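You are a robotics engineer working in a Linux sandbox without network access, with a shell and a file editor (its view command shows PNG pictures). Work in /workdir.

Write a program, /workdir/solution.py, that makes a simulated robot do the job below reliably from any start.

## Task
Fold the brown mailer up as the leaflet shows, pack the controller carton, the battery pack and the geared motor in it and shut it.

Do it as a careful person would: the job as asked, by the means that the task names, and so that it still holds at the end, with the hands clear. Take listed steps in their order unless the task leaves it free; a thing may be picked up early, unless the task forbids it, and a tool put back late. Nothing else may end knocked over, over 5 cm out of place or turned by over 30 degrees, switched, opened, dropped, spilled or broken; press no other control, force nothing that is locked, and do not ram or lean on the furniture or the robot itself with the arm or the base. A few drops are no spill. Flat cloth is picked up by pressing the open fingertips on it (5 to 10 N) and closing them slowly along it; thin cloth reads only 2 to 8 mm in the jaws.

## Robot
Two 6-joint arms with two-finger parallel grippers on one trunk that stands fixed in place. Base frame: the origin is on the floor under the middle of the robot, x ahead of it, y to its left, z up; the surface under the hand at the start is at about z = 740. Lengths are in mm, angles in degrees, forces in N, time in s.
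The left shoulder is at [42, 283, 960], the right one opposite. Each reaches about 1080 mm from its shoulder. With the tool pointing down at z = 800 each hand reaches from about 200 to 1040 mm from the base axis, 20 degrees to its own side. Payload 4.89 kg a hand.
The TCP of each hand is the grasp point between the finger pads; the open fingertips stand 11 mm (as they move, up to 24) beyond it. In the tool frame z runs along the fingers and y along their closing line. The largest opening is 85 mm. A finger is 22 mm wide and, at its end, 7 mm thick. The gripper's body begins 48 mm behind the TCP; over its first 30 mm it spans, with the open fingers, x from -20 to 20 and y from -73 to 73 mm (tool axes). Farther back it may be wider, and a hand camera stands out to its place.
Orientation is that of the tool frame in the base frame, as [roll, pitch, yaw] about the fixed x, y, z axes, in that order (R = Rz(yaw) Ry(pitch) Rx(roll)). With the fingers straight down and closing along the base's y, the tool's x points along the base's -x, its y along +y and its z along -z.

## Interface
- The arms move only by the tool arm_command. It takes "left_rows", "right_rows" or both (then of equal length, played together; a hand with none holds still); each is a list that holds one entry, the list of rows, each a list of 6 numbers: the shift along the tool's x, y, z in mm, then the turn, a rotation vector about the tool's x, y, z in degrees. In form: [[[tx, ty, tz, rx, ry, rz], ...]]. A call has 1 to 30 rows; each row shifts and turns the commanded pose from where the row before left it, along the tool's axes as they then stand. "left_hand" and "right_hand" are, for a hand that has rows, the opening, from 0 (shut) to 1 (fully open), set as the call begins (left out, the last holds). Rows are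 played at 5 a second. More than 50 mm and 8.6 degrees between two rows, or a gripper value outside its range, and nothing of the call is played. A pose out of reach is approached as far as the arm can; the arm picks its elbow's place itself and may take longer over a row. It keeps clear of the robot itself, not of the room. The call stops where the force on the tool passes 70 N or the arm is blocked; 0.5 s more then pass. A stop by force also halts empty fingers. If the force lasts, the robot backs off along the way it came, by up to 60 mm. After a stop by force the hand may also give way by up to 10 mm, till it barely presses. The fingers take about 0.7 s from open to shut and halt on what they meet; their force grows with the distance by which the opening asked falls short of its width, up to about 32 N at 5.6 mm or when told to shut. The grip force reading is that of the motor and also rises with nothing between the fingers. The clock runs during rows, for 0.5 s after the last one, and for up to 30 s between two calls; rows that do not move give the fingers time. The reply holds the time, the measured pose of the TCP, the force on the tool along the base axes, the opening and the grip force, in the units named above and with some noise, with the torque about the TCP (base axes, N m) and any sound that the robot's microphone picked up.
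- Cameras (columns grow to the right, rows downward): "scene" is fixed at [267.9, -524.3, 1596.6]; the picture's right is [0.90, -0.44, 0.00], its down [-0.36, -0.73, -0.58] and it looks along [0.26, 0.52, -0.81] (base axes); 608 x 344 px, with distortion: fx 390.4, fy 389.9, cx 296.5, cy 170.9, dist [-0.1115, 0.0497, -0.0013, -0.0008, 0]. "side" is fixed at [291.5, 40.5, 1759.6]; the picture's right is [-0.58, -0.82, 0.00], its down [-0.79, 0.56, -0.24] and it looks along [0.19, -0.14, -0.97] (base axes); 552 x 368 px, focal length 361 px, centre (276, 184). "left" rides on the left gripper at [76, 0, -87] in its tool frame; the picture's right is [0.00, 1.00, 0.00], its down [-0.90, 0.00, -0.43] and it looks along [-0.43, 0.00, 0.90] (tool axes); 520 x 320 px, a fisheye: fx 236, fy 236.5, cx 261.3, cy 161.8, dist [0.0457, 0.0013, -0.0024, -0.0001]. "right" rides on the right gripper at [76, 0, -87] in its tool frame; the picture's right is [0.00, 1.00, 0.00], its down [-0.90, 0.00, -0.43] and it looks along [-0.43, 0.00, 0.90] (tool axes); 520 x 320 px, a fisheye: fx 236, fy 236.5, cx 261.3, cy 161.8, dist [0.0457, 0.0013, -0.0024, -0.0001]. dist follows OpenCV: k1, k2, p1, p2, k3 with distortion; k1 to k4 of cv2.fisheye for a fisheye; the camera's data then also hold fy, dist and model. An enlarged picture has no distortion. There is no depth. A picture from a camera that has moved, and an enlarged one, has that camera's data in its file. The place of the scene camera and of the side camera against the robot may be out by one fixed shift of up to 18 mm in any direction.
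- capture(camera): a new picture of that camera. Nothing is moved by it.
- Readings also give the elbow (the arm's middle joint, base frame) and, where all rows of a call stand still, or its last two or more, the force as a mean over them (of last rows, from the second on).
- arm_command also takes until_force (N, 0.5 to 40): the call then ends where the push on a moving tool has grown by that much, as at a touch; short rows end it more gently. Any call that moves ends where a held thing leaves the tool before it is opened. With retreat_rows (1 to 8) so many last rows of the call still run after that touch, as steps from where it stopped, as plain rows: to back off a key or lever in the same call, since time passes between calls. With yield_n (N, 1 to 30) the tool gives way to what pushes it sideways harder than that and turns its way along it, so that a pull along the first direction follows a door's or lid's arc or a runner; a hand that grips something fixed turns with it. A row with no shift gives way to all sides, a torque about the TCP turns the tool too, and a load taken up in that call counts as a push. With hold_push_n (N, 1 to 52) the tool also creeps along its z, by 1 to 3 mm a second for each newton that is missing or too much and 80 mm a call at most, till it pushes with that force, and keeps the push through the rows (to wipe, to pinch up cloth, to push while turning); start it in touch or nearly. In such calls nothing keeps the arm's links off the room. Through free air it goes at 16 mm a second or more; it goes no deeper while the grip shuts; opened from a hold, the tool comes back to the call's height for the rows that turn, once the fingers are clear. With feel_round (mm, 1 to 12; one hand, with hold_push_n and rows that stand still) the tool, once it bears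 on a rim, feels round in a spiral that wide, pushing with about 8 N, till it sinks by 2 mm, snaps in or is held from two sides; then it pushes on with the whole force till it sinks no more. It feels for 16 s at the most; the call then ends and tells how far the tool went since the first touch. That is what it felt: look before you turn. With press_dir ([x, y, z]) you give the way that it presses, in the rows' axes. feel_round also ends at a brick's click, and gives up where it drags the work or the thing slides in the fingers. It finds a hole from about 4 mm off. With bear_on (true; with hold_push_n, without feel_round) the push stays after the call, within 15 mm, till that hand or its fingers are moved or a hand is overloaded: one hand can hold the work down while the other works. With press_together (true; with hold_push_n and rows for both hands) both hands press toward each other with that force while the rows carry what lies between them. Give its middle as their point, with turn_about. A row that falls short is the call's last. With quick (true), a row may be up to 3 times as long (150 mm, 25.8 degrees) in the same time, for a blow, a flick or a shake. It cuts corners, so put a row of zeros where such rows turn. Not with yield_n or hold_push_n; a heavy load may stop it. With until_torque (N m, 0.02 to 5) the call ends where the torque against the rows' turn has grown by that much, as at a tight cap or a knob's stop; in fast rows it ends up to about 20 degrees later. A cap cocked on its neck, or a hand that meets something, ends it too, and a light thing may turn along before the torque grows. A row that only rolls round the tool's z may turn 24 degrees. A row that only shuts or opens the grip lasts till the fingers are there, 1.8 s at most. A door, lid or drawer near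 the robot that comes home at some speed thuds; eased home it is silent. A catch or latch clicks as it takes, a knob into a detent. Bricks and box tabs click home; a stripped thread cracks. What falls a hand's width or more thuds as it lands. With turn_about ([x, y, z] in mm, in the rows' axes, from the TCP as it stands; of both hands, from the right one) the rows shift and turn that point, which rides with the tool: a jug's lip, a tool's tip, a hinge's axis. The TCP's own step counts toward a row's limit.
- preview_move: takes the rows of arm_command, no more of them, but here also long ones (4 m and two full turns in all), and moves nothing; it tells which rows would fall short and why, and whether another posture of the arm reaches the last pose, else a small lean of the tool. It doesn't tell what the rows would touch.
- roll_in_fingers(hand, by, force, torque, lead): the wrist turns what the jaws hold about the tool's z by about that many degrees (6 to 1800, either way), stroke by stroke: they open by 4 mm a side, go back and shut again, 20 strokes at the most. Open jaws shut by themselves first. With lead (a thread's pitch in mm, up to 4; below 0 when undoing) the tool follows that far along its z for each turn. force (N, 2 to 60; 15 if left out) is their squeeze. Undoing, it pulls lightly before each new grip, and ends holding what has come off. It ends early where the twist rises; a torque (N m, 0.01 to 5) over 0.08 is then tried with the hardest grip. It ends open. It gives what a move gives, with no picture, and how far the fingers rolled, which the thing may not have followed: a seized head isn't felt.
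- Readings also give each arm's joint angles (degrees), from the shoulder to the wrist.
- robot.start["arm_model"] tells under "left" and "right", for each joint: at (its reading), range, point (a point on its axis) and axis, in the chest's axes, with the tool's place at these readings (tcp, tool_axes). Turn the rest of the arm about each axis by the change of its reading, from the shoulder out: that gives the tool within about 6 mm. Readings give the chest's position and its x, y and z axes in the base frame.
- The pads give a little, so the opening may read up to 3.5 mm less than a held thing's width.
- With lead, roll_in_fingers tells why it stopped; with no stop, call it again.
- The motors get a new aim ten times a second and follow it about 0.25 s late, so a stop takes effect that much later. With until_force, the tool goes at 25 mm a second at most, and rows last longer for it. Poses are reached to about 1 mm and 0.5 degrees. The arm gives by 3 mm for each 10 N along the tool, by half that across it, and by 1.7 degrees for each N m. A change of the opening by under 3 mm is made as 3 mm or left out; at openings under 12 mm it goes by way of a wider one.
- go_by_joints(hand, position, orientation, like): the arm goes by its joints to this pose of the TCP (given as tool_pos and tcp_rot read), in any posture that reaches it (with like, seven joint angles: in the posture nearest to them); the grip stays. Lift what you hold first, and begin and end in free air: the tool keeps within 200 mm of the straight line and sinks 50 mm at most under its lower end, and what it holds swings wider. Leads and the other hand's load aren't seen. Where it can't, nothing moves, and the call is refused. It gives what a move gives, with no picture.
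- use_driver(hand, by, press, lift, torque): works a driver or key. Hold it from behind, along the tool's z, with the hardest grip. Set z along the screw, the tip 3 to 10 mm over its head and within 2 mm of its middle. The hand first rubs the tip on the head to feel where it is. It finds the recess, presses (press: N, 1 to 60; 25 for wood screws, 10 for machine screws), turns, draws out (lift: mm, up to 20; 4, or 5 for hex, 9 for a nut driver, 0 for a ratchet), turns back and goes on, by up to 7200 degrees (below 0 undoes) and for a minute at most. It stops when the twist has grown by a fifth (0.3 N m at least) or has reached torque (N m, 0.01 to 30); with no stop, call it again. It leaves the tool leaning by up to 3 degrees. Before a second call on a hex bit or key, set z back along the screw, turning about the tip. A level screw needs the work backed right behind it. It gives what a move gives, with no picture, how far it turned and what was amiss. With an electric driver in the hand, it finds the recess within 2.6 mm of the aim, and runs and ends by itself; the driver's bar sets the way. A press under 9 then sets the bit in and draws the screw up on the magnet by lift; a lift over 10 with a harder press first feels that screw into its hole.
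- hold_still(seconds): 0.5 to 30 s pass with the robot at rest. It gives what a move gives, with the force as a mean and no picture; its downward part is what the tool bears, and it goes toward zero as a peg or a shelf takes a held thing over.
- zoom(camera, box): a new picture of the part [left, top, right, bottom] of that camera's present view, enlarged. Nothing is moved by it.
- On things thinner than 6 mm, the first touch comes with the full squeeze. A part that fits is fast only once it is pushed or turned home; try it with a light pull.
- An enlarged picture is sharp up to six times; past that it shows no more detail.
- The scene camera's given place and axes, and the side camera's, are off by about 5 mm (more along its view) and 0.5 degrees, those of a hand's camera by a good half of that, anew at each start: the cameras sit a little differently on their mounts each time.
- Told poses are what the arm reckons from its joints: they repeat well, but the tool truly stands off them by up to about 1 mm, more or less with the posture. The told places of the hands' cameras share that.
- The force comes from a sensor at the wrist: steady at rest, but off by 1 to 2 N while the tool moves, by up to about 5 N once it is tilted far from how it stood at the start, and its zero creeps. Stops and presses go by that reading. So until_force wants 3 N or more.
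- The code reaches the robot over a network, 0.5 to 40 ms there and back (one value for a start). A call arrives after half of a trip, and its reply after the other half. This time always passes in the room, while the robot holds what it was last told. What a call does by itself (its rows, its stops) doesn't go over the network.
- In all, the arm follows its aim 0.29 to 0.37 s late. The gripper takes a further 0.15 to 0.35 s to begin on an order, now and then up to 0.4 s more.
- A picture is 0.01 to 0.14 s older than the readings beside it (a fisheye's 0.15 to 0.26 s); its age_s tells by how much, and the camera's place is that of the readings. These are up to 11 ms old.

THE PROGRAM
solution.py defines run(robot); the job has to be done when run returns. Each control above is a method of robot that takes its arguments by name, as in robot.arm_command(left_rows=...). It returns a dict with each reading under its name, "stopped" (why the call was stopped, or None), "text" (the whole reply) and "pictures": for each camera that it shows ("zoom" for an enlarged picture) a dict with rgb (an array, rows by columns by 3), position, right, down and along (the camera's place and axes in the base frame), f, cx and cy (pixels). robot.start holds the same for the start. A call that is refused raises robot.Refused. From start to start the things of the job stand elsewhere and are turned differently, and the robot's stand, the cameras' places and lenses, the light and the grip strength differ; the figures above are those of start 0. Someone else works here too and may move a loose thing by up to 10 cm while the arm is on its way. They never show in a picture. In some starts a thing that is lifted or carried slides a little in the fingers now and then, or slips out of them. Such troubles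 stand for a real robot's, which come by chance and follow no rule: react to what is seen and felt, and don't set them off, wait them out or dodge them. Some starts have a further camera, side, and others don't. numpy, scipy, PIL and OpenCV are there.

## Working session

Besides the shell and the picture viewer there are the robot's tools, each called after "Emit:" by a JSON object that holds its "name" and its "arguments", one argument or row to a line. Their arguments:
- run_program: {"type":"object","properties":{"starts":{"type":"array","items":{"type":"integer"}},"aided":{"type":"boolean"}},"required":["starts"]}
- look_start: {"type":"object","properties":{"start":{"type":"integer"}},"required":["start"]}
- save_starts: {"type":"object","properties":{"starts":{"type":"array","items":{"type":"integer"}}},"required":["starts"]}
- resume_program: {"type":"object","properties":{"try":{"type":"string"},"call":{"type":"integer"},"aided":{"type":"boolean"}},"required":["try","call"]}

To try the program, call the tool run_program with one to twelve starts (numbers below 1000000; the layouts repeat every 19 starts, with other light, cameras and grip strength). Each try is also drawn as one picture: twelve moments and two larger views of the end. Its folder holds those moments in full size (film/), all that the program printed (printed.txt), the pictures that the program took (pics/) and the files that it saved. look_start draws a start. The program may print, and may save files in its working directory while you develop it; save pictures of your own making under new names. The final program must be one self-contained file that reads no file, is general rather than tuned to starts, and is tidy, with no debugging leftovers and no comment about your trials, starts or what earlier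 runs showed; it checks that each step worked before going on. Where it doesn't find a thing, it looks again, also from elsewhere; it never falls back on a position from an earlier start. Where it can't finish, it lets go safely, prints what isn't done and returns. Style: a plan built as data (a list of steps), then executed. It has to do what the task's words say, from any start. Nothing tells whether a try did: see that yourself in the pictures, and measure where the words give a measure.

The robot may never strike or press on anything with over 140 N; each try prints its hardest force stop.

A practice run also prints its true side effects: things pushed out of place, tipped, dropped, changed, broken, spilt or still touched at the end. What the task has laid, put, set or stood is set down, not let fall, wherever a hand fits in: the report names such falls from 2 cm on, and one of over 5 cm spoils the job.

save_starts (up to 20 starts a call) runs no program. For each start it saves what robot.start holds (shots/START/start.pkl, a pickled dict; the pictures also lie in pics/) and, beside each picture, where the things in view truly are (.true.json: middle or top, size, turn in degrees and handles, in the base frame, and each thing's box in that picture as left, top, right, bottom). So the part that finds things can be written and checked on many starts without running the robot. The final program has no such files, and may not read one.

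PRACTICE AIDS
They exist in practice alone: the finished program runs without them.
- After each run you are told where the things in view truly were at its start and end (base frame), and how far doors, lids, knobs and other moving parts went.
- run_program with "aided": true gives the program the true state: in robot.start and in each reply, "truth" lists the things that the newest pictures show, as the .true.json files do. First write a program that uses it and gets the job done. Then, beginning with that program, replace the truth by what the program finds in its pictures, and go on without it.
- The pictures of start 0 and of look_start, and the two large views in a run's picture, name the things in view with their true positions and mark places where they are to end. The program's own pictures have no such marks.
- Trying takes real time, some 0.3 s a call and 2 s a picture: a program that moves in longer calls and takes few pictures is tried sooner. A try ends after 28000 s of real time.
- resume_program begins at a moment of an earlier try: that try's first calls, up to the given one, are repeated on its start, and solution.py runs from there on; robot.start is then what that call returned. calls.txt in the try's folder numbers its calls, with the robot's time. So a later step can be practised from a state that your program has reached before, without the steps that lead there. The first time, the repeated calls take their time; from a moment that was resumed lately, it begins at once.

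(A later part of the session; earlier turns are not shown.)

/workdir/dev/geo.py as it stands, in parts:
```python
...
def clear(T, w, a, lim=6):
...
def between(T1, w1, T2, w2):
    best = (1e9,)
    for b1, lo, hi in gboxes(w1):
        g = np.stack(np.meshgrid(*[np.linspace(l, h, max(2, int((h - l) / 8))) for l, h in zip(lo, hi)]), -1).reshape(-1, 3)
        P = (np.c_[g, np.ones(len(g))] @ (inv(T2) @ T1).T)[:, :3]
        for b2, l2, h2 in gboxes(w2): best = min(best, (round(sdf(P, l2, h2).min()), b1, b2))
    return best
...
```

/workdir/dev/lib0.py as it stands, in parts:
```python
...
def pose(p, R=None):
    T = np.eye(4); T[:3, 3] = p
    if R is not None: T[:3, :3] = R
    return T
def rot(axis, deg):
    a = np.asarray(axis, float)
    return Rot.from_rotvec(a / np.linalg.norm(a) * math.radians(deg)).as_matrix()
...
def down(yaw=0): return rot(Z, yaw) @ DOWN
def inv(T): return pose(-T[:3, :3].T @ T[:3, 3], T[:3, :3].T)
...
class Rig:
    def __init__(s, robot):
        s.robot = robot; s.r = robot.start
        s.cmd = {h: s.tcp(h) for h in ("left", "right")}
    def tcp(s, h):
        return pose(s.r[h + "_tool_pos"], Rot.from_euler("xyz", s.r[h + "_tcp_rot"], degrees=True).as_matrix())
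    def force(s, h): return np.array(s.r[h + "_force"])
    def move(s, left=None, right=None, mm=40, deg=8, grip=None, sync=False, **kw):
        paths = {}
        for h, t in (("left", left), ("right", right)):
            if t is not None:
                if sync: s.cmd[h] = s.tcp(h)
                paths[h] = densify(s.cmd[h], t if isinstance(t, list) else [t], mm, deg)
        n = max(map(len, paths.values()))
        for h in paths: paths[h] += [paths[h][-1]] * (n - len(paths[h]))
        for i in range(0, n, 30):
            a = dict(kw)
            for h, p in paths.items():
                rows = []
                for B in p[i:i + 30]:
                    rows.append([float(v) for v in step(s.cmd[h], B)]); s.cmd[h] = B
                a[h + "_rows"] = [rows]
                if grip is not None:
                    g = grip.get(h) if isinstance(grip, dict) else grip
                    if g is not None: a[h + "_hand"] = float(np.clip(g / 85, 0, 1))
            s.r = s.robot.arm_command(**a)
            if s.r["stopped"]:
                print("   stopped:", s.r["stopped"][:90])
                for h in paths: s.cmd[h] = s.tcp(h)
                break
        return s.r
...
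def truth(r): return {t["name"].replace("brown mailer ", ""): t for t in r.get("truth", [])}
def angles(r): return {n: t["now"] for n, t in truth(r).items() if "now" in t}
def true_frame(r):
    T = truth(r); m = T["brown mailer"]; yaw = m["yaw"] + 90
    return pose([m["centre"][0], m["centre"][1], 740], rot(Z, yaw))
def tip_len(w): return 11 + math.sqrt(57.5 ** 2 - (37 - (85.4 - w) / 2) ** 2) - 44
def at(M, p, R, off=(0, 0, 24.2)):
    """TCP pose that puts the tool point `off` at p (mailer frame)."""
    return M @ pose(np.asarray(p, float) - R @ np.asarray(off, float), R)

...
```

Emit:
{"name": "run_program", "arguments": {
  "starts": [15,6,3],
  "aided": true
}}

```text
start 15: the program ran to its end; ended at 20 s after 12 calls; force stops 1, the hardest at 70 N; side effects: kit mailer is still touched; picture: runs/014_start15/film.png
truly, at the start (base frame, mm): brown mailer middle [401.0, -99.0, 741.0], turned -88.0 degrees; controller carton middle [532.0, -337.0, 749.0], turned 23.0 degrees; brown mailer inside top [405.0, -98.0, 743.0], turned -88.0 degrees; battery pack middle [644.0, 274.0, 749.0], turned 14.0 degrees; geared motor middle [453.0, 297.0, 749.0], turned 12.0 degrees; brown mailer right lid wing middle [587.0, -198.0, 741.0], turned to 0.0 degrees (shut 90.0, open 0.0); leaflet middle [833.0, -112.0, 873.0], turned -94.0 degrees; brown mailer right back ear middle [496.0, -211.0, 741.0], turned to 0.0 degrees (shut 90.0, open 0.0); brown mailer tuck flap middle [669.0, -89.0, 741.0], turned to -0.0 degrees (shut 90.0, open 0.0); brown mailer lid middle [583.0, -92.0, 741.0], turned to -0.0 degrees (shut 90.0, open 0.0); brown mailer right inner wall middle [409.0, -296.0, 741.0], turned to 0.0 degrees (shut 90.0, open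 0.0); brown mailer right wall top middle [408.0, -260.0, 741.0], turned to 0.0 degrees (shut 90.0, open 0.0); brown mailer right outer wall middle [406.0, -224.0, 741.0], turned to -0.0 degrees (shut 90.0, open 0.0); brown mailer back wall middle [493.0, -95.0, 741.0], turned to -0.0 degrees (shut 90.0, open 0.0); brown mailer left lid wing middle [579.0, 14.0, 741.0], turned to 0.0 degrees (shut 90.0, open 0.0); brown mailer left back ear middle [487.0, 21.0, 741.0], turned to 0.0 degrees (shut 90.0, open 0.0)
truly, at the end (base frame, mm): brown mailer middle [397.0, -99.0, 741.0], turned -88.0 degrees; controller carton middle [532.0, -337.0, 749.0], turned 23.0 degrees; brown mailer inside top [401.0, -99.0, 743.0], turned -88.0 degrees; battery pack middle [644.0, 274.0, 749.0], turned 14.0 degrees; geared motor middle [453.0, 297.0, 749.0], turned 12.0 degrees; brown mailer back wall middle [489.0, -96.0, 742.0], turned to 0.0 degrees (shut 90.0, open 0.0); brown mailer left back ear middle [483.0, 20.0, 742.0], turned to 0.3 degrees (shut 90.0, open 0.0); brown mailer left outer wall middle [393.0, 27.0, 742.0], turned to 0.2 degrees (shut 90.0, open 0.0); brown mailer tuck flap middle [665.0, -90.0, 743.0], turned to 3.3 degrees (shut 90.0, open 0.0); brown mailer left wall top middle [392.0, 63.0, 742.0], turned to -0.2 degrees (shut 90.0, open 0.0); brown mailer front wall middle [309.0, -102.0, 756.0], turned to 27.2 degrees (shut 90.0, open 0.0); leaflet middle [833.0, -112.0, 873.0], turned -94.0 degrees; brown mailer lid middle [578.0, -93.0, 742.0], turned to -0.0 degrees (shut 90.0, open 0.0); brown mailer left front ear middle [307.0, 14.0, 756.0], turned to 0.0 degrees (shut 90.0, open 0.0); brown mailer left lid wing middle [575.0, 13.0, 742.0],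 turned to 0.0 degrees (shut 90.0, open 0.0); brown mailer right back ear middle [491.0, -212.0, 742.0], turned to 0.4 degrees (shut 90.0, open 0.0)
truly, parts that move: brown mailer right lid wing turns from 90 (shut) to 0 (open) degrees: 0 at the start, 0 to 0 on the way, 0 at the end; brown mailer right back ear turns from 90 (shut) to 0 (open) degrees: 0 at the start, 0 to 0.4 on the way, 0.4 at the end; brown mailer tuck flap turns from 90 (shut) to 0 (open) degrees: -0 at the start, -0 to 3.3 on the way, 3.3 at the end; brown mailer lid turns from 90 (shut) to 0 (open) degrees: -0 at the start, -0.4 to -0 on the way, -0 at the end; brown mailer right inner wall turns from 90 (shut) to 0 (open) degrees: 0 at the start, 0 to 0 on the way, 0 at the end; brown mailer right wall top turns from 90 (shut) to 0 (open) degrees: 0 at the start, 0 to 0 on the way, 0 at the end; brown mailer right outer wall turns from 90 (shut) to 0 (open) degrees: -0 at the start, -0 to 0.1 on the way, 0.1 at the end; brown mailer back wall turns from 90 (shut) to 0 (open) degrees: -0 at the start, -0 to 0.3 on the way, 0 at the end
press t=7.7 r p[-121.9   28.2   -0.3] e[-5.4  0.2  1.7] F[-16.9  -0.3   8. ] w0.0 l p[41.  30.3  2.1] e[ 1.   0.3 17.1] F[-4.2  3.  40.8] w0.0 |   box [403.0, -99.0, 741.0] -88.0 tilt 0
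lift t=9.0 r p[-81.7  27.1  59. ] e[-3.1 -0.9  6. ] F[-13.1  -2.3  18.8] w0.0 | fw=63  box [407.0, -99.0, 741.0] -88.0 tilt 0
off t=10.4 r p[-130.3   27.8   60.5] e[-0.3 -0.2  0.5] F[ 1.  -0.  -0.5] w0.0 | fw=28  box [407.0, -99.0, 741.0] -88.0 tilt 0
press t=18.1 r p[295.9  27.1   0.2] e[ 6.3 -0.9  2.2] F[17.5 -0.2  0.1] w0.0 l p[36.5 30.3  2. ] e[ 2.5  0.1 17. ] F[-1.1  2.6 40.5] w0.0 | fw=28  box [406.0, -99.0, 741.0] -88.0 tilt 0
   stopped: stopped in row 3 (left hand): the force on the tool passed its limit at 70 N (the readings
lift t=19.1 r p[292.2  25.5  19.9] e[0. 0. 0.] F[ 1.4 -0.6 -1.5] w0.0 | fw=27 tf=3  box [396.0, -99.0, 741.0] -88.0 tilt 0
off t=20.4 r p[279.5  28.8  82. ] e[-0.5  0.8  2. ] F[-0.1  0.3 -0.1] w0.0 | fw=27 tf=3  box [397.0, -99.0, 741.0] -88.0 tilt 0

start 6: the program ran to its end; ended at 21 s after 12 calls; force stops 0; side effects: kit mailer is still touched; picture: runs/014_start6/film.png
truly, at the start (base frame, mm): brown mailer middle [403.0, -55.0, 741.0], turned -74.0 degrees; controller carton middle [661.0, -280.0, 749.0], turned 69.0 degrees; brown mailer inside top [407.0, -54.0, 743.0], turned -74.0 degrees; battery pack middle [556.0, 349.0, 749.0], turned -87.0 degrees; geared motor middle [498.0, 256.0, 749.0], turned -46.0 degrees; brown mailer right lid wing middle [608.0, -106.0, 741.0], turned to 0.0 degrees (shut 90.0, open 0.0); brown mailer right back ear middle [522.0, -141.0, 741.0], turned to 0.0 degrees (shut 90.0, open 0.0); brown mailer lid middle [577.0, -4.0, 741.0], turned to -0.0 degrees (shut 90.0, open 0.0); brown mailer right wall top middle [449.0, -210.0, 741.0], turned to 0.0 degrees (shut 90.0, open 0.0); brown mailer right outer wall middle [438.0, -176.0, 741.0], turned to -0.0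 degrees (shut 90.0, open 0.0); brown mailer back wall middle [491.0, -29.0, 741.0], turned to -0.0 degrees (shut 90.0, open 0.0); brown mailer right inner wall middle [458.0, -244.0, 741.0], turned to 0.0 degrees (shut 90.0, open 0.0); brown mailer tuck flap middle [660.0, 20.0, 741.0], turned to -0.0 degrees (shut 90.0, open 0.0); leaflet middle [842.0, -5.0, 873.0], turned -90.0 degrees; brown mailer left lid wing middle [548.0, 98.0, 741.0], turned to 0.0 degrees (shut 90.0, open 0.0); brown mailer right front ear middle [349.0, -192.0, 741.0], turned to -0.0 degrees (shut 90.0, open 0.0)
truly, at the end (base frame, mm): brown mailer middle [402.0, -55.0, 741.0], turned -74.0 degrees; controller carton middle [661.0, -280.0, 749.0], turned 69.0 degrees; brown mailer inside top [406.0, -54.0, 743.0], turned -74.0 degrees; battery pack middle [556.0, 349.0, 749.0], turned -87.0 degrees; geared motor middle [498.0, 256.0, 749.0], turned -46.0 degrees; brown mailer back wall middle [491.0, -30.0, 741.0], turned to 0.1 degrees (shut 90.0, open 0.0); brown mailer left back ear middle [457.0, 81.0, 742.0], turned to 1.4 degrees (shut 90.0, open 0.0); brown mailer tuck flap middle [656.0, 17.0, 756.0], turned to 29.0 degrees (shut 90.0, open 0.0); brown mailer left outer wall middle [368.0, 66.0, 742.0], turned to 0.8 degrees (shut 90.0, open 0.0); brown mailer left wall top middle [358.0, 101.0, 742.0], turned to -0.1 degrees (shut 90.0, open 0.0); brown mailer front wall middle [319.0, -79.0, 757.0], turned to 29.5 degrees (shut 90.0, open 0.0); brown mailer lid middle [577.0, -6.0, 742.0], turned to -0.0 degrees (shut 90.0, open 0.0); brown mailer left front ear middle [288.0, 33.0, 757.0], turned to -0.0 degrees (shut 90.0, open 0.0); brown mailer left lid wing middle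 [549.0, 97.0, 742.0], turned to 0.1 degrees (shut 90.0, open 0.0); brown mailer left inner wall middle [349.0, 134.0, 743.0], turned to -0.1 degrees (shut 90.0, open 0.0); brown mailer right back ear middle [521.0, -142.0, 742.0], turned to 0.2 degrees (shut 90.0, open 0.0)
truly, parts that move: brown mailer right lid wing turns from 90 (shut) to 0 (open) degrees: 0 at the start, 0 to 0 on the way, 0 at the end; brown mailer right back ear turns from 90 (shut) to 0 (open) degrees: 0 at the start, 0 to 0.2 on the way, 0.2 at the end; brown mailer lid turns from 90 (shut) to 0 (open) degrees: -0 at the start, -0.1 to -0 on the way, -0 at the end; brown mailer right wall top turns from 90 (shut) to 0 (open) degrees: 0 at the start, 0 to 0 on the way, 0 at the end; brown mailer right outer wall turns from 90 (shut) to 0 (open) degrees: -0 at the start, -0 to -0 on the way, -0 at the end; brown mailer back wall turns from 90 (shut) to 0 (open) degrees: -0 at the start, -0 to 0.1 on the way, 0.1 at the end; brown mailer right inner wall turns from 90 (shut) to 0 (open) degrees: 0 at the start, 0 to 0 on the way, 0 at the end; brown mailer tuck flap turns from 90 (shut) to 0 (open) degrees: -0 at the start, -0 to 64.9 on the way, 29 at the end
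press t=7.6 r p[-124.1   27.8   -0.1] e[-7.6 -0.2  1.9] F[-19.5  -1.   11.7] w0.0 l p[40.  30.8  2.4] e[ 0.   0.8 17.4] F[-4.5  2.8 47.5] w0.0 |   box [403.0, -55.0, 741.0] -74.0 tilt 0
lift t=8.8 r p[-81.8  28.   60. ] e[-3.2 -0.   6.9] F[-13.2  -2.1  21.4] w0.0 | fw=66  box [407.0, -54.0, 741.0] -74.0 tilt 0
off t=10.0 r p[-129.7   27.7   59.9] e[ 0.3 -0.3 -0.1] F[ 0.8  0.6 -0.2] w0.0 | fw=30  box [407.0, -54.0, 741.0] -74.0 tilt 0
press t=17.6 r p[296.3  28.1  -0. ] e[6.7 0.1 2. ] F[20.4  0.9  0.1] w0.0 l p[38.3 31.4  2.4] e[ 2.5  1.3 17.4] F[ 0.1  2.9 47.8] w0.0 | fw=30  box [406.0, -54.0, 741.0] -74.0 tilt 0
lift t=18.8 r p[259.8  27.2  53.9] e[ 3.7 -0.8  6.9] F[ 8.2 -2.2  9. ] w0.0 | fw=30 lbe=1 tf=65  box [402.0, -55.0, 741.0] -74.0 tilt 0
off t=20.7 r p[279.6  28.6  80.8] e[-0.4  0.6  0.8] F[ 0.1  0.7 -0.1] w0.0 | fw=30 lbe=1 tf=29  box [402.0, -55.0, 741.0] -74.0 tilt 0

start 3: the program ran to its end; ended at 21 s after 12 calls; force stops 0; side effects: kit mailer is still touched; picture: runs/014_start3/film.png
truly, at the start (base frame, mm): brown mailer middle [387.0, 27.0, 741.0], turned -78.0 degrees; controller carton middle [409.0, -316.0, 749.0], turned -175.0 degrees; brown mailer inside top [391.0, 28.0, 743.0], turned -78.0 degrees; battery pack middle [375.0, 324.0, 749.0], turned 152.0 degrees; geared motor middle [430.0, 424.0, 749.0], turned -87.0 degrees; brown mailer right lid wing middle [587.0, -39.0, 741.0], turned to 0.0 degrees (shut 90.0, open 0.0); brown mailer right back ear middle [499.0, -68.0, 741.0], turned to 0.0 degrees (shut 90.0, open 0.0); brown mailer right outer wall middle [413.0, -96.0, 741.0], turned to -0.0 degrees (shut 90.0, open 0.0); brown mailer lid middle [565.0, 65.0, 741.0], turned to -0.0 degrees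 (shut 90.0, open 0.0); brown mailer right wall top middle [421.0, -131.0, 741.0], turned to 0.0 degrees (shut 90.0, open 0.0); brown mailer back wall middle [477.0, 46.0, 741.0], turned to -0.0 degrees (shut 90.0, open 0.0); brown mailer right inner wall middle [428.0, -166.0, 741.0], turned to 0.0 degrees (shut 90.0, open 0.0); brown mailer tuck flap middle [649.0, 82.0, 741.0], turned to -0.0 degrees (shut 90.0, open 0.0); leaflet middle [849.0, -28.0, 873.0], turned -89.0 degrees; brown mailer right front ear middle [323.0, -105.0, 741.0], turned to -0.0 degrees (shut 90.0, open 0.0); brown mailer left lid wing middle [544.0, 169.0, 741.0], turned to 0.0 degrees (shut 90.0, open 0.0)
truly, at the end (base frame, mm): brown mailer middle [388.0, 27.0, 741.0], turned -78.0 degrees; controller carton middle [409.0, -316.0, 749.0], turned -175.0 degrees; brown mailer inside top [392.0, 28.0, 743.0], turned -78.0 degrees; battery pack middle [375.0, 324.0, 749.0], turned 152.0 degrees; geared motor middle [430.0, 424.0, 749.0], turned -87.0 degrees; brown mailer back wall middle [478.0, 45.0, 741.0], turned to 0.1 degrees (shut 90.0, open 0.0); brown mailer left back ear middle [453.0, 159.0, 742.0], turned to 1.4 degrees (shut 90.0, open 0.0); brown mailer tuck flap middle [646.0, 80.0, 756.0], turned to 29.9 degrees (shut 90.0, open 0.0); brown mailer left outer wall middle [363.0, 150.0, 742.0], turned to 0.8 degrees (shut 90.0, open 0.0); brown mailer left wall top middle [355.0, 185.0, 742.0], turned to -0.1 degrees (shut 90.0, open 0.0); brown mailer front wall middle [302.0, 9.0, 757.0], turned to 28.8 degrees (shut 90.0, open 0.0); brown mailer left front ear middle [280.0, 123.0, 757.0], turned to 0.0 degrees (shut 90.0, open 0.0); brown mailer lid middle [566.0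, 63.0, 742.0], turned to -0.0 degrees (shut 90.0, open 0.0); brown mailer left lid wing middle [545.0, 167.0, 742.0], turned to 0.1 degrees (shut 90.0, open 0.0); brown mailer left inner wall middle [348.0, 220.0, 743.0], turned to -0.1 degrees (shut 90.0, open 0.0); brown mailer right back ear middle [500.0, -69.0, 742.0], turned to 0.1 degrees (shut 90.0, open 0.0)
truly, parts that move: brown mailer right lid wing turns from 90 (shut) to 0 (open) degrees: 0 at the start, 0 to 0 on the way, 0 at the end; brown mailer right back ear turns from 90 (shut) to 0 (open) degrees: 0 at the start, 0 to 0.1 on the way, 0.1 at the end; brown mailer right outer wall turns from 90 (shut) to 0 (open) degrees: -0 at the start, -0 to -0 on the way, -0 at the end; brown mailer lid turns from 90 (shut) to 0 (open) degrees: -0 at the start, -0.3 to 0.1 on the way, -0 at the end; brown mailer right wall top turns from 90 (shut) to 0 (open) degrees: 0 at the start, 0 to 0 on the way, 0 at the end; brown mailer back wall turns from 90 (shut) to 0 (open) degrees: -0 at the start, -0 to 0.2 on the way, 0.1 at the end; brown mailer right inner wall turns from 90 (shut) to 0 (open) degrees: 0 at the start, 0 to 0 on the way, 0 at the end; brown mailer tuck flap turns from 90 (shut) to 0 (open) degrees: -0 at the start, -0 to 66 on the way, 29.9 at the end
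press t=7.7 r p[-123.4   28.3   -0.7] e[-6.9  0.3  1.3] F[-18.2   2.8   5.7] w0.0 l p[40.5 30.2  2.2] e[ 0.5  0.2 17.2] F[-6.3 -0.5 47.5] w0.0 |   box [387.0, 27.0, 741.0] -78.0 tilt 0
lift t=9.0 r p[-82.   27.5  59.3] e[-3.3 -0.5  6.2] F[-12.8  -3.5  18.3] w0.0 | fw=65  box [391.0, 28.0, 741.0] -78.0 tilt 0
off t=10.3 r p[-130.6   27.5   60.8] e[-0.6 -0.5  0.8] F[0.1 0.4 0. ] w0.0 | fw=29  box [391.0, 28.0, 741.0] -78.0 tilt 0
press t=18.0 r p[296.2  27.1   0.5] e[ 6.6 -0.9  2.5] F[20.2  0.4  0.5] w0.0 l p[38.2 29.6  2.1] e[ 2.3 -0.2 17.1] F[-2.6 -0.3 47.3] w0.0 | fw=29  box [390.0, 27.0, 741.0] -78.0 tilt 0
lift t=19.2 r p[260.2  26.5  53.6] e[ 4.1 -1.5  6.7] F[ 9.1 -4.  11.3] w0.0 | fw=29 lbe=1 tf=66  box [388.0, 27.0, 741.0] -78.0 tilt 0
off t=21.2 r p[279.9  28.4  80.6] e[-0.1  0.4  0.6] F[-0.2  0.2  0.3] w0.0 | fw=29 lbe=1 tf=30  box [388.0, 27.0, 741.0] -78.0 tilt 0
```

```bash
cd /workdir/dev; cat > lib1.py <<'EOF'
def tool(yaw=0, lx=0, ly=0): return rot(X, -ly) @ rot(Y, lx) @ down(yaw)
def cs(a): return math.cos(math.radians(a)), math.sin(math.radians(a))
TIP = 24.2
FRONT, BACK, MID = (-11, 0, TIP), (11, 0, TIP), (0, 0, TIP)
SIDE = {"left": 1, "right": -1}; OTHER = {"left": "right", "right": "left"}
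def put(M, s, p, R, off=MID):
    """Pose given for the left side (s=1), mirrored for s=-1."""
    S = np.diag([1., s, 1]); return M @ pose(S @ (np.asarray(p, float) - R @ np.asarray(off, float)), S @ R @ S)
def chain(tb, tl):
    return np.array([59 + 65 * cs(tb)[0] + 114.6 * cs(tb + tl)[0], 0, 1.4 + 65 * cs(tb)[1] + 114.6 * cs(tb + tl)[1]])
LOG = []
def say(g, M, tag, **offs):
    o = ""
    for h, off in offs.items():
        p = (inv(M) @ g.tcp(h) @ np.r_[off, 1])[:3]; c = (inv(M) @ g.cmd[h] @ np.r_[off, 1])[:3]; f = M[:3, :3].T @ g.force(h)
        o += f" {h[0]}({p[0]:.0f},{p[1]:.0f},{p[2]:.0f}) e{np.round(p - c).astype(int)} F{np.round(f).astype(int)} w{g.r[h + '_gripper_width']:.0f}"
    T = truth(g.r); b = T.get("brown mailer"); a = angles(g.r)
    o += " | " + " ".join(f"{''.join(w[0] for w in n.split())}={v:.0f}" for n, v in sorted(a.items()) if abs(v) >= 2)
    if b: q = (inv(M) @ np.r_[b["centre"], 1])[:3]; o += f" @{q[0]:.0f},{q[1]:.0f},{q[2]:.0f},{b['yaw'] + 90 - math.degrees(math.atan2(M[1, 0], M[0, 0])):.0f} t{b['tilt']}"
    snd = [x for x in g.r["text"].split("\n") if "sound" in x.lower() or "click" in x.lower() or "heard" in x.lower()]
    print(f"{g.r['time']:.0f} {tag}{o}", *snd)
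def front_wall(g, M):
    RH = tool(90, ly=40); hp = np.array([35, 30, 3.]); y = 28
    H = lambda z: at(M, hp + [0, 0, z], RH, FRONT)
    P = lambda x, z: at(M, [x, y, z], tool(0), FRONT)
    arc = lambda a, r, z0=-1: P(-59 - r * cs(a)[0], z0 + r * cs(a)[1])
    g.move(left=H(60), right=P(-130, 60), grip=0)
    g.move(left=H(5), right=P(-130, 5), mm=20)
    g.move(left=H(-16), right=P(-127, -2), mm=5)
    g.move(right=P(-117, -2), mm=4)
    g.move(right=[arc(a, 58) for a in (25, 50, 66)]); say(g, M, "lift", right=FRONT, left=FRONT)
    g.move(right=[P(-90, 72), P(-125, 62), P(-128, 15)])
    g.move(right=[P(-116, 12), P(-105, 26), P(-88, 38), P(-72, 43), P(-57, 45)] + [arc(a, 45, 2.5) for a in (110, 125, 135, 141)])
    g.r = g.robot.hold_still(seconds=5); say(g, M, "held", right=FRONT)
    g.move(right=[arc(115, 45, 2.5), P(-80, 48), P(-100, 90), P(-100, 130)], left=[H(0), H(20), H(90)]); say(g, M, "off")
CLAMP = tool(-90, ly=12)
def clamp_pose(M, s, z, y=45, x=-59): return put(M, s, [x, y, z], CLAMP)
def clamp(g, M, h, y=45, press=True):
    s = SIDE[h]
    g.move(**{h: clamp_pose(M, s, 95, y + 18, -66)}, grip=44)
    g.move(**{h: [clamp_pose(M, s, 30, y + 4, -64), clamp_pose(M, s, 9, y)]}, mm=20)
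    g.move(**{h: [clamp_pose(M, s, 9, y)] * 3}, grip=0)
    if press: g.move(**{h: clamp_pose(M, s, -1, y)}, mm=4)
    say(g, M, "clamp", **{h: MID})
def unclamp(g, M, h, y=45):
    s = SIDE[h]
    g.move(**{h: clamp_pose(M, s, 8, y)}, mm=5)
    g.move(**{h: [clamp_pose(M, s, 8, y)] * 3 + [clamp_pose(M, s, 95, y + 18, -63)]}, grip=36)
def back_wall(g, M):
    y = 30
    g.move(right=[at(M, [-60, -170, 150], tool(0)), at(M, [150, -120, 120], tool(0))])
    clamp(g, M, "left", y, False)
    M = M @ pose([-30, 0, 0])
    g.move(left=[clamp_pose(M, 1, 9, y), clamp_pose(M, 1, -1, y)], right=at(M, [303, y, 40], tool(0), BACK), mm=20); say(g, M, "drag", left=MID)
    P = lambda x, z: at(M, [x, y, z], tool(0), BACK)
    arc = lambda a, r, z0=-1: P(238.6 + r * cs(a)[0], z0 + r * cs(a)[1])
    g.move(right=P(303, 5), mm=20); g.move(right=P(300, -2), mm=5)
    g.move(right=P(289, -2), mm=4); say(g, M, "press", right=BACK, left=MID)
    g.move(right=[arc(a, 51) for a in (25, 50, 66)]); say(g, M, "lift", right=BACK, left=MID)
    w = 64; Q = lambda x, z: at(M, [x, y, z], tool(90), (0, -w / 2, tip_len(w)))
    g.move(right=[P(266, 70), P(270, 85), Q(298, 85)], grip=0)
    g.move(right=[Q(298, 40), Q(298, 7)], grip=w, mm=20)
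    g.move(right=[Q(289, 9), Q(281, 18), Q(270, 26), Q(262, 22)]); say(g, M, "scoop", right=MID)
    HN = (0, 0, TIP + 3.1); S = lambda tb, tl, lean=0: at(M, chain(tb, tl) + [0, y, 0], tool(90, lx=-lean), HN)
    g.move(right=pose(Z * 3) @ S(0, 0), mm=6, grip=30)
    g.move(right=[S(0, 0)] * 3, grip=0); say(g, M, "pinch", right=HN)
    unclamp(g, M, "left", y)
    w2 = 50; RF = tool(-90, ly=35); F = (11, 0, tip_len(w2)); fp = np.array([-15, 146, 3.]); H = lambda dy, z: at(M, fp + [0, dy, z], RF, F)
    g.move(left=[H(20, 90), H(5, 30), H(0, 5)], grip=w2, mm=25)
    g.move(left=H(0, -11), mm=4); say(g, M, "flap", left=F)
    for seq in ([(0, 12), (0, 25), (10, 25), (20, 25), (30, 25)], [(t, 25) for t in (40, 50, 60, 70, 80, 90)], [(100, 25, 8), (110, 25, 16), (120, 22, 24)], [(128, 20, 30), (134, 18, 33), (139, 17, 35)]):
        g.move(right=[S(*s) for s in seq]); say(g, M, seq[-1], right=HN)
    g.r = g.robot.hold_still(seconds=5); say(g, M, "held", right=HN, left=F)
    g.move(right=[S(128, 18, 28), S(118, 14, 20), S(108, 10, 12), S(98, 6, 5), S(88, 3, 0), S(82, 0, 0)]); say(g, M, "back", right=HN)
    g.move(right=[S(82, 0)] * 3, grip=40)
    g.move(right=pose(Z * 80) @ S(82, 0), left=H(30, 50)); say(g, M, "free")
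def ear_path(back, a, r=40):
    """Tip point and tool for an ear at fold angle a (left side)."""
    c, s_ = cs(a); d = 1 if back else -1; x0 = 63 if back else -59; off = 9
    p = [x0 + d * (-r * s_ + off * c), 90 + r * c + off * s_, 24 if back else 36]
    k = np.clip(a / 150, 0, 1)
    return p, tool(-90, lx=-30 * k, ly=35 - 25 * k) if back else tool(-90, lx=10 * k, ly=25 - 5 * k)
EOF
cat > e8.py <<'EOF'
def run(robot):
    g = Rig(robot)
    front_wall(g, true_frame(g.r))
    back_wall(g, true_frame(g.r))
EOF
cat > t1.py <<'EOF'
from geo import *
exec(open('lib1.py').read())
M=np.eye(4); y=30
H = (0, 0, TIP + 3.1); S = lambda tb, tl, lean=0: at(M, chain(tb, tl) + [0, y, 0], tool(90, lx=-lean), H)
w2 = 50; RF = tool(-90, ly=35); F = (11, 0, tip_len(w2)); fp = np.array([-15, 146, 3.]); TH=at(M,fp,RF,F)
for tb,tl,le in ((0,0,0),(100,25,8),(138,17,35)):
    a=dict(fw=80,bw=tb,l=tl,tf=90+le-tb-tl)
    print(tb,clear(TH,w2,a,25),'|',between(TH,w2,S(tb,tl,le),3))
TC=clamp_pose(M,-1,5); print('clamp',clear(TC,3,dict(fw=90,bw=80,rfe=85)))
for back in (0,1):
  for a in (-15,0,30,60,90,120,150):
    p,R=ear_path(back,a); T=put(M,1,p,R)
    print(back,a,clear(T,0,{'fw':90,'bw':82,'lbe' if back else 'lfe':max(a,0), **({'lfe':85} if back else {})}),between(T,0,TC,3))
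EOF
python3 t1.py; cat lib0.py lib1.py e8.py > ../solution.py
```

```text
0 lfe/tip:11 lfe/fing:7 lfe/link:1 low/tip:0 low/fing:5 lwt/tip:10 lwt/fing:10 liw/tip:15 liw/fing:15 table/tip:3 | (165, 'link', 'knuck')
100 lfe/tip:11 lfe/fing:7 lfe/link:1 lbe/link:9 llw/aux:11 low/tip:0 low/fing:5 lwt/tip:10 lwt/fing:10 liw/tip:15 liw/fing:15 table/tip:3 | (114, 'aux', 'tip')
138 lfe/tip:11 lfe/fing:7 lfe/link:1 lbe/tip:13 lbe/fing:-2 lbe/link:11 llw/fing:23 llw/link:14 llw/palm:21 llw/knuck:24 low/tip:0 low/fing:5 lwt/tip:10 lwt/fing:10 liw/tip:15 liw/fing:15 table/tip:3 | (117, 'link', 'tip')
clamp base/tip:0 base/fing:6 fw/tip:0 fw/fing:0 fw/link:0 fw/palm:2 table/tip:3
0 -15 lfe/fing:6 (135, 'aux', 'aux')
0 0 lfe/tip:1 lfe/fing:-4 (139, 'aux', 'aux')
0 30 lfe/tip:-2 lfe/fing:-4 (136, 'aux', 'aux')
0 60 lfe/tip:-2 lfe/fing:-3 (124, 'aux', 'aux')
0 90 lfe/tip:-2 lfe/fing:-0 (104, 'aux', 'aux')
0 120 lfe/tip:-2 lfe/fing:-3 (82, 'aux', 'aux')
0 150 fw/link:5 lfe/tip:-2 lfe/fing:-3 (61, 'aux', 'aux')
1 -15 lbe/fing:2 lbe/link:4 llw/aux:2 (175, 'link', 'aux')
1 0 lbe/tip:0 lbe/fing:-7 llw/aux:6 (174, 'link', 'aux')
1 30 lbe/tip:-2 lbe/fing:-5 lbe/link:5 (157, 'aux', 'aux')
1 60 lbe/tip:-3 lbe/fing:-4 lbe/link:5 llw/link:-1 llw/knuck:-0 (125, 'aux', 'aux')
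1 90 lfe/fing:6 lfe/link:-0 lbe/tip:-2 lbe/fing:-1 (91, 'aux', 'aux')
1 120 fw/link:-2 fw/knuck:1 lfe/fing:1 lfe/link:-6 lfe/palm:3 lfe/knuck:3 lbe/tip:-2 lbe/fing:-2 (57, 'aux', 'aux')
1 150 fw/link:-2 fw/knuck:-8 lfe/link:2 lfe/palm:3 lfe/knuck:1 lbe/tip:-1 lbe/fing:-1 (30, 'aux', 'aux')
```

Emit:
{"name": "run_program", "arguments": {
  "starts": [15],
  "aided": true
}}

```text
start 15: the program ran to its end; ended at 74 s after 35 calls; force stops 1, the hardest at 70 N; side effects: none; picture: runs/015_start15/film.png
truly, at the start (base frame, mm): brown mailer middle [401.0, -99.0, 741.0], turned -88.0 degrees; controller carton middle [532.0, -337.0, 749.0], turned 23.0 degrees; brown mailer inside top [405.0, -98.0, 743.0], turned -88.0 degrees; battery pack middle [644.0, 274.0, 749.0], turned 14.0 degrees; geared motor middle [453.0, 297.0, 749.0], turned 12.0 degrees; brown mailer right lid wing middle [587.0, -198.0, 741.0], turned to 0.0 degrees (shut 90.0, open 0.0); leaflet middle [833.0, -112.0, 873.0], turned -94.0 degrees; brown mailer right back ear middle [496.0, -211.0, 741.0], turned to 0.0 degrees (shut 90.0, open 0.0); brown mailer tuck flap middle [669.0, -89.0, 741.0], turned to -0.0 degrees (shut 90.0, open 0.0); brown mailer lid middle [583.0, -92.0, 741.0], turned to -0.0 degrees (shut 90.0, open 0.0); brown mailer right inner wall middle [409.0, -296.0, 741.0], turned to 0.0 degrees (shut 90.0, open 0.0); brown mailer right wall top middle [408.0, -260.0, 741.0], turned to 0.0 degrees (shut 90.0, open 0.0); brown mailer right outer wall middle [406.0, -224.0, 741.0], turned to -0.0 degrees (shut 90.0, open 0.0); brown mailer back wall middle [493.0, -95.0, 741.0], turned to -0.0 degrees (shut 90.0, open 0.0); brown mailer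 left lid wing middle [579.0, 14.0, 741.0], turned to 0.0 degrees (shut 90.0, open 0.0); brown mailer left back ear middle [487.0, 21.0, 741.0], turned to 0.0 degrees (shut 90.0, open 0.0)
truly, at the end (base frame, mm): brown mailer middle [394.0, -99.0, 742.0], turned -87.0 degrees; controller carton middle [532.0, -337.0, 749.0], turned 23.0 degrees; brown mailer inside top [398.0, -99.0, 743.0], turned -87.0 degrees; battery pack middle [644.0, 274.0, 749.0], turned 14.0 degrees; geared motor middle [453.0, 297.0, 749.0], turned 12.0 degrees; brown mailer left inner wall middle [385.0, 98.0, 742.0], turned to -0.0 degrees (shut 90.0, open 0.0); brown mailer left wall top middle [386.0, 62.0, 742.0], turned to 0.0 degrees (shut 90.0, open 0.0); brown mailer left outer wall middle [388.0, 27.0, 742.0], turned to -0.0 degrees (shut 90.0, open 0.0); brown mailer left front ear middle [298.0, 13.0, 742.0], turned to 0.0 degrees (shut 90.0, open 0.0); brown mailer left back ear middle [478.0, 21.0, 742.0], turned to 0.0 degrees (shut 90.0, open 0.0); brown mailer front wall middle [302.0, -103.0, 742.0], turned to 0.1 degrees (shut 90.0, open 0.0); brown mailer back wall middle [485.0, -95.0, 742.0], turned to -0.0 degrees (shut 90.0, open 0.0); brown mailer left lid wing middle [571.0, 15.0, 742.0], turned to 0.1 degrees (shut 90.0, open 0.0); brown mailer lid middle [575.0, -91.0, 742.0], turned to 0.0 degrees (shut 90.0, open 0.0); brown mailer right front ear middle [309.0, -219.0, 742.0], turned to 0.3 degrees (shut 90.0, open 0.0); brown mailer right back ear middle [489.0, -211.0, 742.0], turned to 0.2 degrees (shut 90.0, open 0.0)
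truly, parts that move: brown mailer right lid wing turns from 90 (shut) to 0 (open) degrees: 0 at the start, 0 to 0 on the way, 0 at the end; brown mailer right back ear turns from 90 (shut) to 0 (open) degrees: 0 at the start, 0 to 0.2 on the way, 0.2 at the end; brown mailer tuck flap turns from 90 (shut) to 0 (open) degrees: -0 at the start, -0 to -0 on the way, -0 at the end; brown mailer lid turns from 90 (shut) to 0 (open) degrees: -0 at the start, -0 to -0 on the way, 0 at the end; brown mailer right inner wall turns from 90 (shut) to 0 (open) degrees: 0 at the start, 0 to 0 on the way, 0 at the end; brown mailer right wall top turns from 90 (shut) to 0 (open) degrees: 0 at the start, 0 to 0 on the way, -0 at the end; brown mailer right outer wall turns from 90 (shut) to 0 (open) degrees: -0 at the start, -0 to 0.2 on the way, 0.1 at the end; brown mailer back wall turns from 90 (shut) to 0 (open) degrees: -0 at the start, -0 to -0 on the way, -0 at the end
   stopped: stopped in row 3 (left hand): the force on the tool passed its limit at 70 N (the readings
9 lift r(-83,28,52) e[0 0 0] F[0 0 0] w0 l(36,30,3) e[ 1  0 16] F[-2  2  3] w0 |  @3,-0,1,0 t0
19 held r(-25,27,30) e[-1 -1  0] F[0 1 0] w0 |  @3,-0,1,0 t0
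20 off |  @3,-0,1,0 t0
32 clamp l(-60,31,22) e[-1  1 13] F[0 0 0] w0 |  @0,-0,1,0 t0
35 drag l(-59,31,13) e[ 0  1 14] F[0 1 0] w0 |  @30,0,1,0 t0
38 press r(292,30,3) e[3 0 5] F[ 6  0 12] w0 l(-59,31,13) e[ 0  1 14] F[-1  0  0] w0 |  @21,0,2,1 t0
40 lift r(259,29,44) e[ 0 -1 -1] F[0 0 0] w0 l(-59,31,13) e[ 0  1 14] F[-1  1  0] w0 |  @20,0,2,1 t0
46 scoop r(230,29,15) e[ 0 -1 -1] F[1 0 0] w64 |  @20,0,2,1 t0
49 pinch r(238,29,1) e[ 0 -1  0] F[0 0 0] w0 |  @20,0,2,1 t0
56 flap l(-14,146,3) e[ 1  0 11] F[-1  1 -1] w50 |  @20,0,2,1 t0
58 (30, 25) r(181,29,127) e[ 0 -1 -1] F[0 0 0] w0 |  @20,0,2,1 t0
60 (90, 25) r(10,29,170) e[ 0 -1 -1] F[1 0 0] w0 |  @20,0,2,1 t0
62 (120, 22, 24) r(-64,28,128) e[ 0 -2  0] F[ 3 -1  0] w0 |  @20,0,2,1 t0
63 (139, 17, 35) r(-95,29,91) e[ 0 -1  0] F[ 3 -1 -2] w0 |  @20,0,2,1 t0
68 held r(-95,29,91) e[ 0 -1  0] F[ 3 -1 -2] w0 l(-14,146,3) e[ 1  0 11] F[-1  1 -1] w50 |  @20,0,2,1 t0
71 back r(84,29,179) e[ 0 -1 -1] F[0 0 0] w0 |  @20,0,2,1 t0
74 free |  @20,0,2,1 t0
```

```bash
cd /workdir/dev; python3 - <<'EOF'
s=open('lib0.py').read()
s=s.replace('''print("   stopped:", s.r["stopped"][:90])
                for h in paths: s.cmd[h] = s.tcp(h)''','''print("   stopped:", s.r["stopped"][:s.verb])
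                for h in (paths if "until_force" in kw else s.cmd): s.cmd[h] = s.tcp(h)''').replace("s.robot = robot; s.r","s.verb = 60; s.robot = robot; s.r")
open('lib0.py','w').write(s)
EOF
cat > e9.py <<'EOF'
def run(robot):
    g = Rig(robot); M = true_frame(g.r); g.verb = 400
    hp = np.array([35, 30, 3.]); y = 28
    P = lambda x, z: at(M, [x, y, z], tool(0), FRONT)
    g.move(left=at(M, hp + [0, 0, 60], tool(90, ly=40), FRONT), right=P(-130, 60), grip=0)
    g.move(right=[P(-128, 5), P(-127, -1), P(-122, -1)], mm=10)
    for tag, R, off, d in (("a", tool(90, ly=40), FRONT, 16), ("a2", tool(90, ly=40), FRONT, 12), ("yaw", tool(70, ly=40), FRONT, 16), ("flat25", tool(90, ly=25), FRONT, 13), ("y-lean", tool(0, ly=35), (0, 7, TIP), 14), ("x-lean", tool(0, lx=35), (-11, 0, TIP), 14)):
        H = lambda x, z: at(M, hp + [x, 0, z], R, off)
        g.move(left=[H(0, 15)]); g.move(left=[H(0, 4), H(0, -d)], mm=5); say(g, M, tag, left=off)
        for x in (-8, -20):
            g.move(left=H(x, -d)); say(g, M, "  slide", left=off, right=FRONT)
            if g.r["stopped"]: break
        g.move(left=H(-20, 15))
        print("  grip", g.r["left_grip_force"])
EOF
cat lib0.py lib1.py e9.py > ../solution.py
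```

```text
(no output)
```

Emit:
{"name": "run_program", "arguments": {
  "starts": [15],
  "aided": true
}}

```text
start 15: the program ran to its end; ended at 43 s after 32 calls; force stops 1, the hardest at 70 N; side effects: none; picture: runs/016_start15/film.png
truly, at the start (base frame, mm): brown mailer middle [401.0, -99.0, 741.0], turned -88.0 degrees; controller carton middle [532.0, -337.0, 749.0], turned 23.0 degrees; brown mailer inside top [405.0, -98.0, 743.0], turned -88.0 degrees; battery pack middle [644.0, 274.0, 749.0], turned 14.0 degrees; geared motor middle [453.0, 297.0, 749.0], turned 12.0 degrees; brown mailer right lid wing middle [587.0, -198.0, 741.0], turned to 0.0 degrees (shut 90.0, open 0.0); leaflet middle [833.0, -112.0, 873.0], turned -94.0 degrees; brown mailer right back ear middle [496.0, -211.0, 741.0], turned to 0.0 degrees (shut 90.0, open 0.0); brown mailer tuck flap middle [669.0, -89.0, 741.0], turned to -0.0 degrees (shut 90.0, open 0.0); brown mailer lid middle [583.0, -92.0, 741.0], turned to -0.0 degrees (shut 90.0, open 0.0); brown mailer right inner wall middle [409.0, -296.0, 741.0], turned to 0.0 degrees (shut 90.0, open 0.0); brown mailer right wall top middle [408.0, -260.0, 741.0], turned to 0.0 degrees (shut 90.0, open 0.0); brown mailer right outer wall middle [406.0, -224.0, 741.0], turned to -0.0 degrees (shut 90.0, open 0.0); brown mailer back wall middle [493.0, -95.0, 741.0], turned to -0.0 degrees (shut 90.0, open 0.0); brown mailer left lid wing middle [579.0, 14.0, 741.0], turned to 0.0 degrees (shut 90.0, open 0.0); brown mailer left back ear middle [487.0, 21.0, 741.0], turned to 0.0 degrees (shut 90.0, open 0.0)
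truly, at the end (base frame, mm): brown mailer middle [402.0, -100.0, 742.0], turned -88.0 degrees; controller carton middle [532.0, -337.0, 749.0], turned 23.0 degrees; brown mailer inside top [406.0, -99.0, 743.0], turned -88.0 degrees; battery pack middle [644.0, 274.0, 749.0], turned 14.0 degrees; geared motor middle [453.0, 297.0, 749.0], turned 12.0 degrees; brown mailer front wall middle [311.0, -102.0, 741.0], turned to 0.0 degrees (shut 90.0, open 0.0); brown mailer back wall middle [494.0, -97.0, 742.0], turned to 0.0 degrees (shut 90.0, open 0.0); brown mailer left front ear middle [309.0, 14.0, 742.0], turned to 0.0 degrees (shut 90.0, open 0.0); brown mailer left outer wall middle [399.0, 26.0, 742.0], turned to 0.1 degrees (shut 90.0, open 0.0); brown mailer left back ear middle [489.0, 19.0, 742.0], turned to 0.5 degrees (shut 90.0, open 0.0); brown mailer left wall top middle [398.0, 62.0, 742.0], turned to -0.1 degrees (shut 90.0, open 0.0); brown mailer right front ear middle [316.0, -218.0, 742.0], turned to 0.3 degrees (shut 90.0, open 0.0); brown mailer right outer wall middle [406.0, -226.0, 742.0], turned to 0.2 degrees (shut 90.0, open 0.0); brown mailer right back ear middle [496.0, -213.0, 742.0], turned to 0.4 degrees (shut 90.0, open 0.0); brown mailer lid middle [584.0, -94.0, 742.0], turned to -0.0 degrees (shut 90.0, open 0.0); brown mailer left inner wall middle [397.0, 97.0, 742.0], turned to -0.1 degrees (shut 90.0, open 0.0)
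truly, parts that move: brown mailer right lid wing turns from 90 (shut) to 0 (open) degrees: 0 at the start, 0 to 0 on the way, 0 at the end; brown mailer right back ear turns from 90 (shut) to 0 (open) degrees: 0 at the start, 0 to 0.4 on the way, 0.4 at the end; brown mailer tuck flap turns from 90 (shut) to 0 (open) degrees: -0 at the start, -0 to -0 on the way, -0 at the end; brown mailer lid turns from 90 (shut) to 0 (open) degrees: -0 at the start, -0.1 to -0 on the way, -0 at the end; brown mailer right inner wall turns from 90 (shut) to 0 (open) degrees: 0 at the start, 0 to 0 on the way, 0 at the end; brown mailer right wall top turns from 90 (shut) to 0 (open) degrees: 0 at the start, 0 to 0 on the way, 0 at the end; brown mailer right outer wall turns from 90 (shut) to 0 (open) degrees: -0 at the start, -0 to 0.6 on the way, 0.2 at the end; brown mailer back wall turns from 90 (shut) to 0 (open) degrees: -0 at the start, -0 to 0.1 on the way, 0 at the end
   stopped: stopped in row 8 (right hand): the force on the tool passed its limit at 70 N (the readings are from after the stop); the commanded pose is now the measured one
9 a l(35,30,2) e[ 0  0 15] F[-8  3 36] w0 |  @2,1,1,0 t0
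10   slide l(35,30,2) e[ 8  0 15] F[13  0 33] w0 r(-123,27,-0) e[0 0 0] F[0 0 1] w0 |  @2,1,1,0 t0
11   slide l(26,30,2) e[11  0 15] F[19  1 32] w0 r(-124,27,-0) e[-2  0  0] F[-5  0  1] w0 |  @-1,1,1,0 t0
  grip 23.2
14 a2 l(35,30,2) e[ 0  0 11] F[-6  2 26] w0 |  @2,1,1,0 t0
15   slide l(33,30,2) e[ 6  0 11] F[11  0 24] w0 r(-123,27,-0) e[-1  0  0] F[-2  0  0] w0 |  @1,1,1,0 t0
16   slide l(23,30,2) e[ 8  0 11] F[14  1 24] w0 r(-124,27,-0) e[-1  0  0] F[-5  0  0] w0 |  @0,1,1,0 t0
  grip 23.0
20 yaw l(35,29,2) e[ 0 -1 15] F[-7  2 37] w0 |  @2,1,1,0 t0
21   slide l(35,29,2) e[ 8 -1 15] F[13 -1 33] w0 r(-123,27,-0) e[0 0 0] F[0 0 0] w0 |  @2,1,1,0 t0
22   slide l(26,30,2) e[11  0 15] F[19  1 33] w0 r(-125,27,-0) e[-2  0  0] F[-6  0  0] w0 |  @-1,1,1,0 t0
  grip 23.6
26 flat25 l(35,30,2) e[ 0  0 12] F[-6  3 29] w0 |  @2,1,1,0 t0
27   slide l(34,30,2) e[ 7  0 12] F[11  2 25] w0 r(-123,27,-0) e[0 0 0] F[-1 -1  0] w0 |  @1,-0,1,0 t0
28   slide l(23,29,2) e[ 8 -1 12] F[15  1 25] w0 r(-124,27,-0) e[-1  0  0] F[-4 -1  2] w0 |  @0,-0,1,0 t0
  grip 23.3
34 y-lean l(36,30,-0) e[ 1  0 11] F[-6  3 27] w0 |  @2,-0,1,0 t0
35   slide l(33,30,-0) e[ 6  0 11] F[11  1 24] w0 r(-123,27,-0) e[-1  0  0] F[-1  0  0] w0 |  @1,-0,1,0 t0
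36   slide l(23,30,-0) e[ 8  0 11] F[13  2 23] w0 r(-124,27,-0) e[-1  0  0] F[-4  0  0] w0 |  @0,-0,1,0 t0
  grip 23.6
41 x-lean l(36,30,2) e[ 1  0 13] F[-7  4 37] w0 |  @2,-0,1,0 t0
42   slide l(35,30,2) e[ 8  0 13] F[11  3 32] w0 r(-123,27,-0) e[0 0 0] F[0 0 0] w0 |  @2,-0,1,0 t0
42   slide l(27,29,2) e[12 -1 13] F[19  0 31] w0 r(-124,27,-0) e[-2  0  0] F[-4  0  1] w0 |  @-1,-1,1,0 t0
  grip 23.5
```

```bash
cd /workdir/dev; cat > e9.py <<'EOF'
def run(robot):
    g = Rig(robot); M = true_frame(g.r); g.verb = 32
    hp = np.array([35, 30, 3.]); y = 28
    P = lambda x, z: at(M, [x, y, z], tool(0), FRONT)
    arc = lambda a, r, z0=-1: P(-59 - r * cs(a)[0], z0 + r * cs(a)[1])
    M0 = M
    g.move(left=at(M, hp + [0, 0, 60], tool(90, ly=40), FRONT), right=P(-130, 60), grip=0)
    for tag, R, off, d in (("a", tool(90, ly=40), FRONT, 16), ("corner", rot(Y, 10) @ tool(90, ly=40), (-11, -7, TIP), 16), ("light", tool(90, ly=40), FRONT, 11), ("x-lean", tool(0, lx=35), FRONT, 14)):
        H = lambda x, z: at(M, hp + [x, 0, z], R, off)
        o = []
        for k in range(5):
            M = true_frame(g.r)
            g.move(left=H(0, 8), right=P(-129, 8), mm=20)
            g.move(left=H(0, -d), right=P(-127, -2), mm=4)
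            g.move(right=P(-117, -2), mm=4); f = np.linalg.norm(g.force("left"))
            g.move(right=[arc(a, 58) for a in (25, 30, 30, 14)] + [P(-135, 14)])
            o.append((round(f), bool(g.r["stopped"]), round((inv(M) @ true_frame(g.r))[0, 3]), round(angles(g.r)["front wall"])))
        print(tag, o)
        M = true_frame(g.r); dx = (inv(M0) @ M)[0, 3]
        g.move(left=H(0, 8), right=P(-150, 30)); g.move(left=H(0, -8), mm=4); g.move(left=H(-dx - 4, -8), mm=8); g.move(left=H(-dx, 20))
EOF
cat lib0.py lib1.py e9.py > ../solution.py
```

```text
(no output)
```

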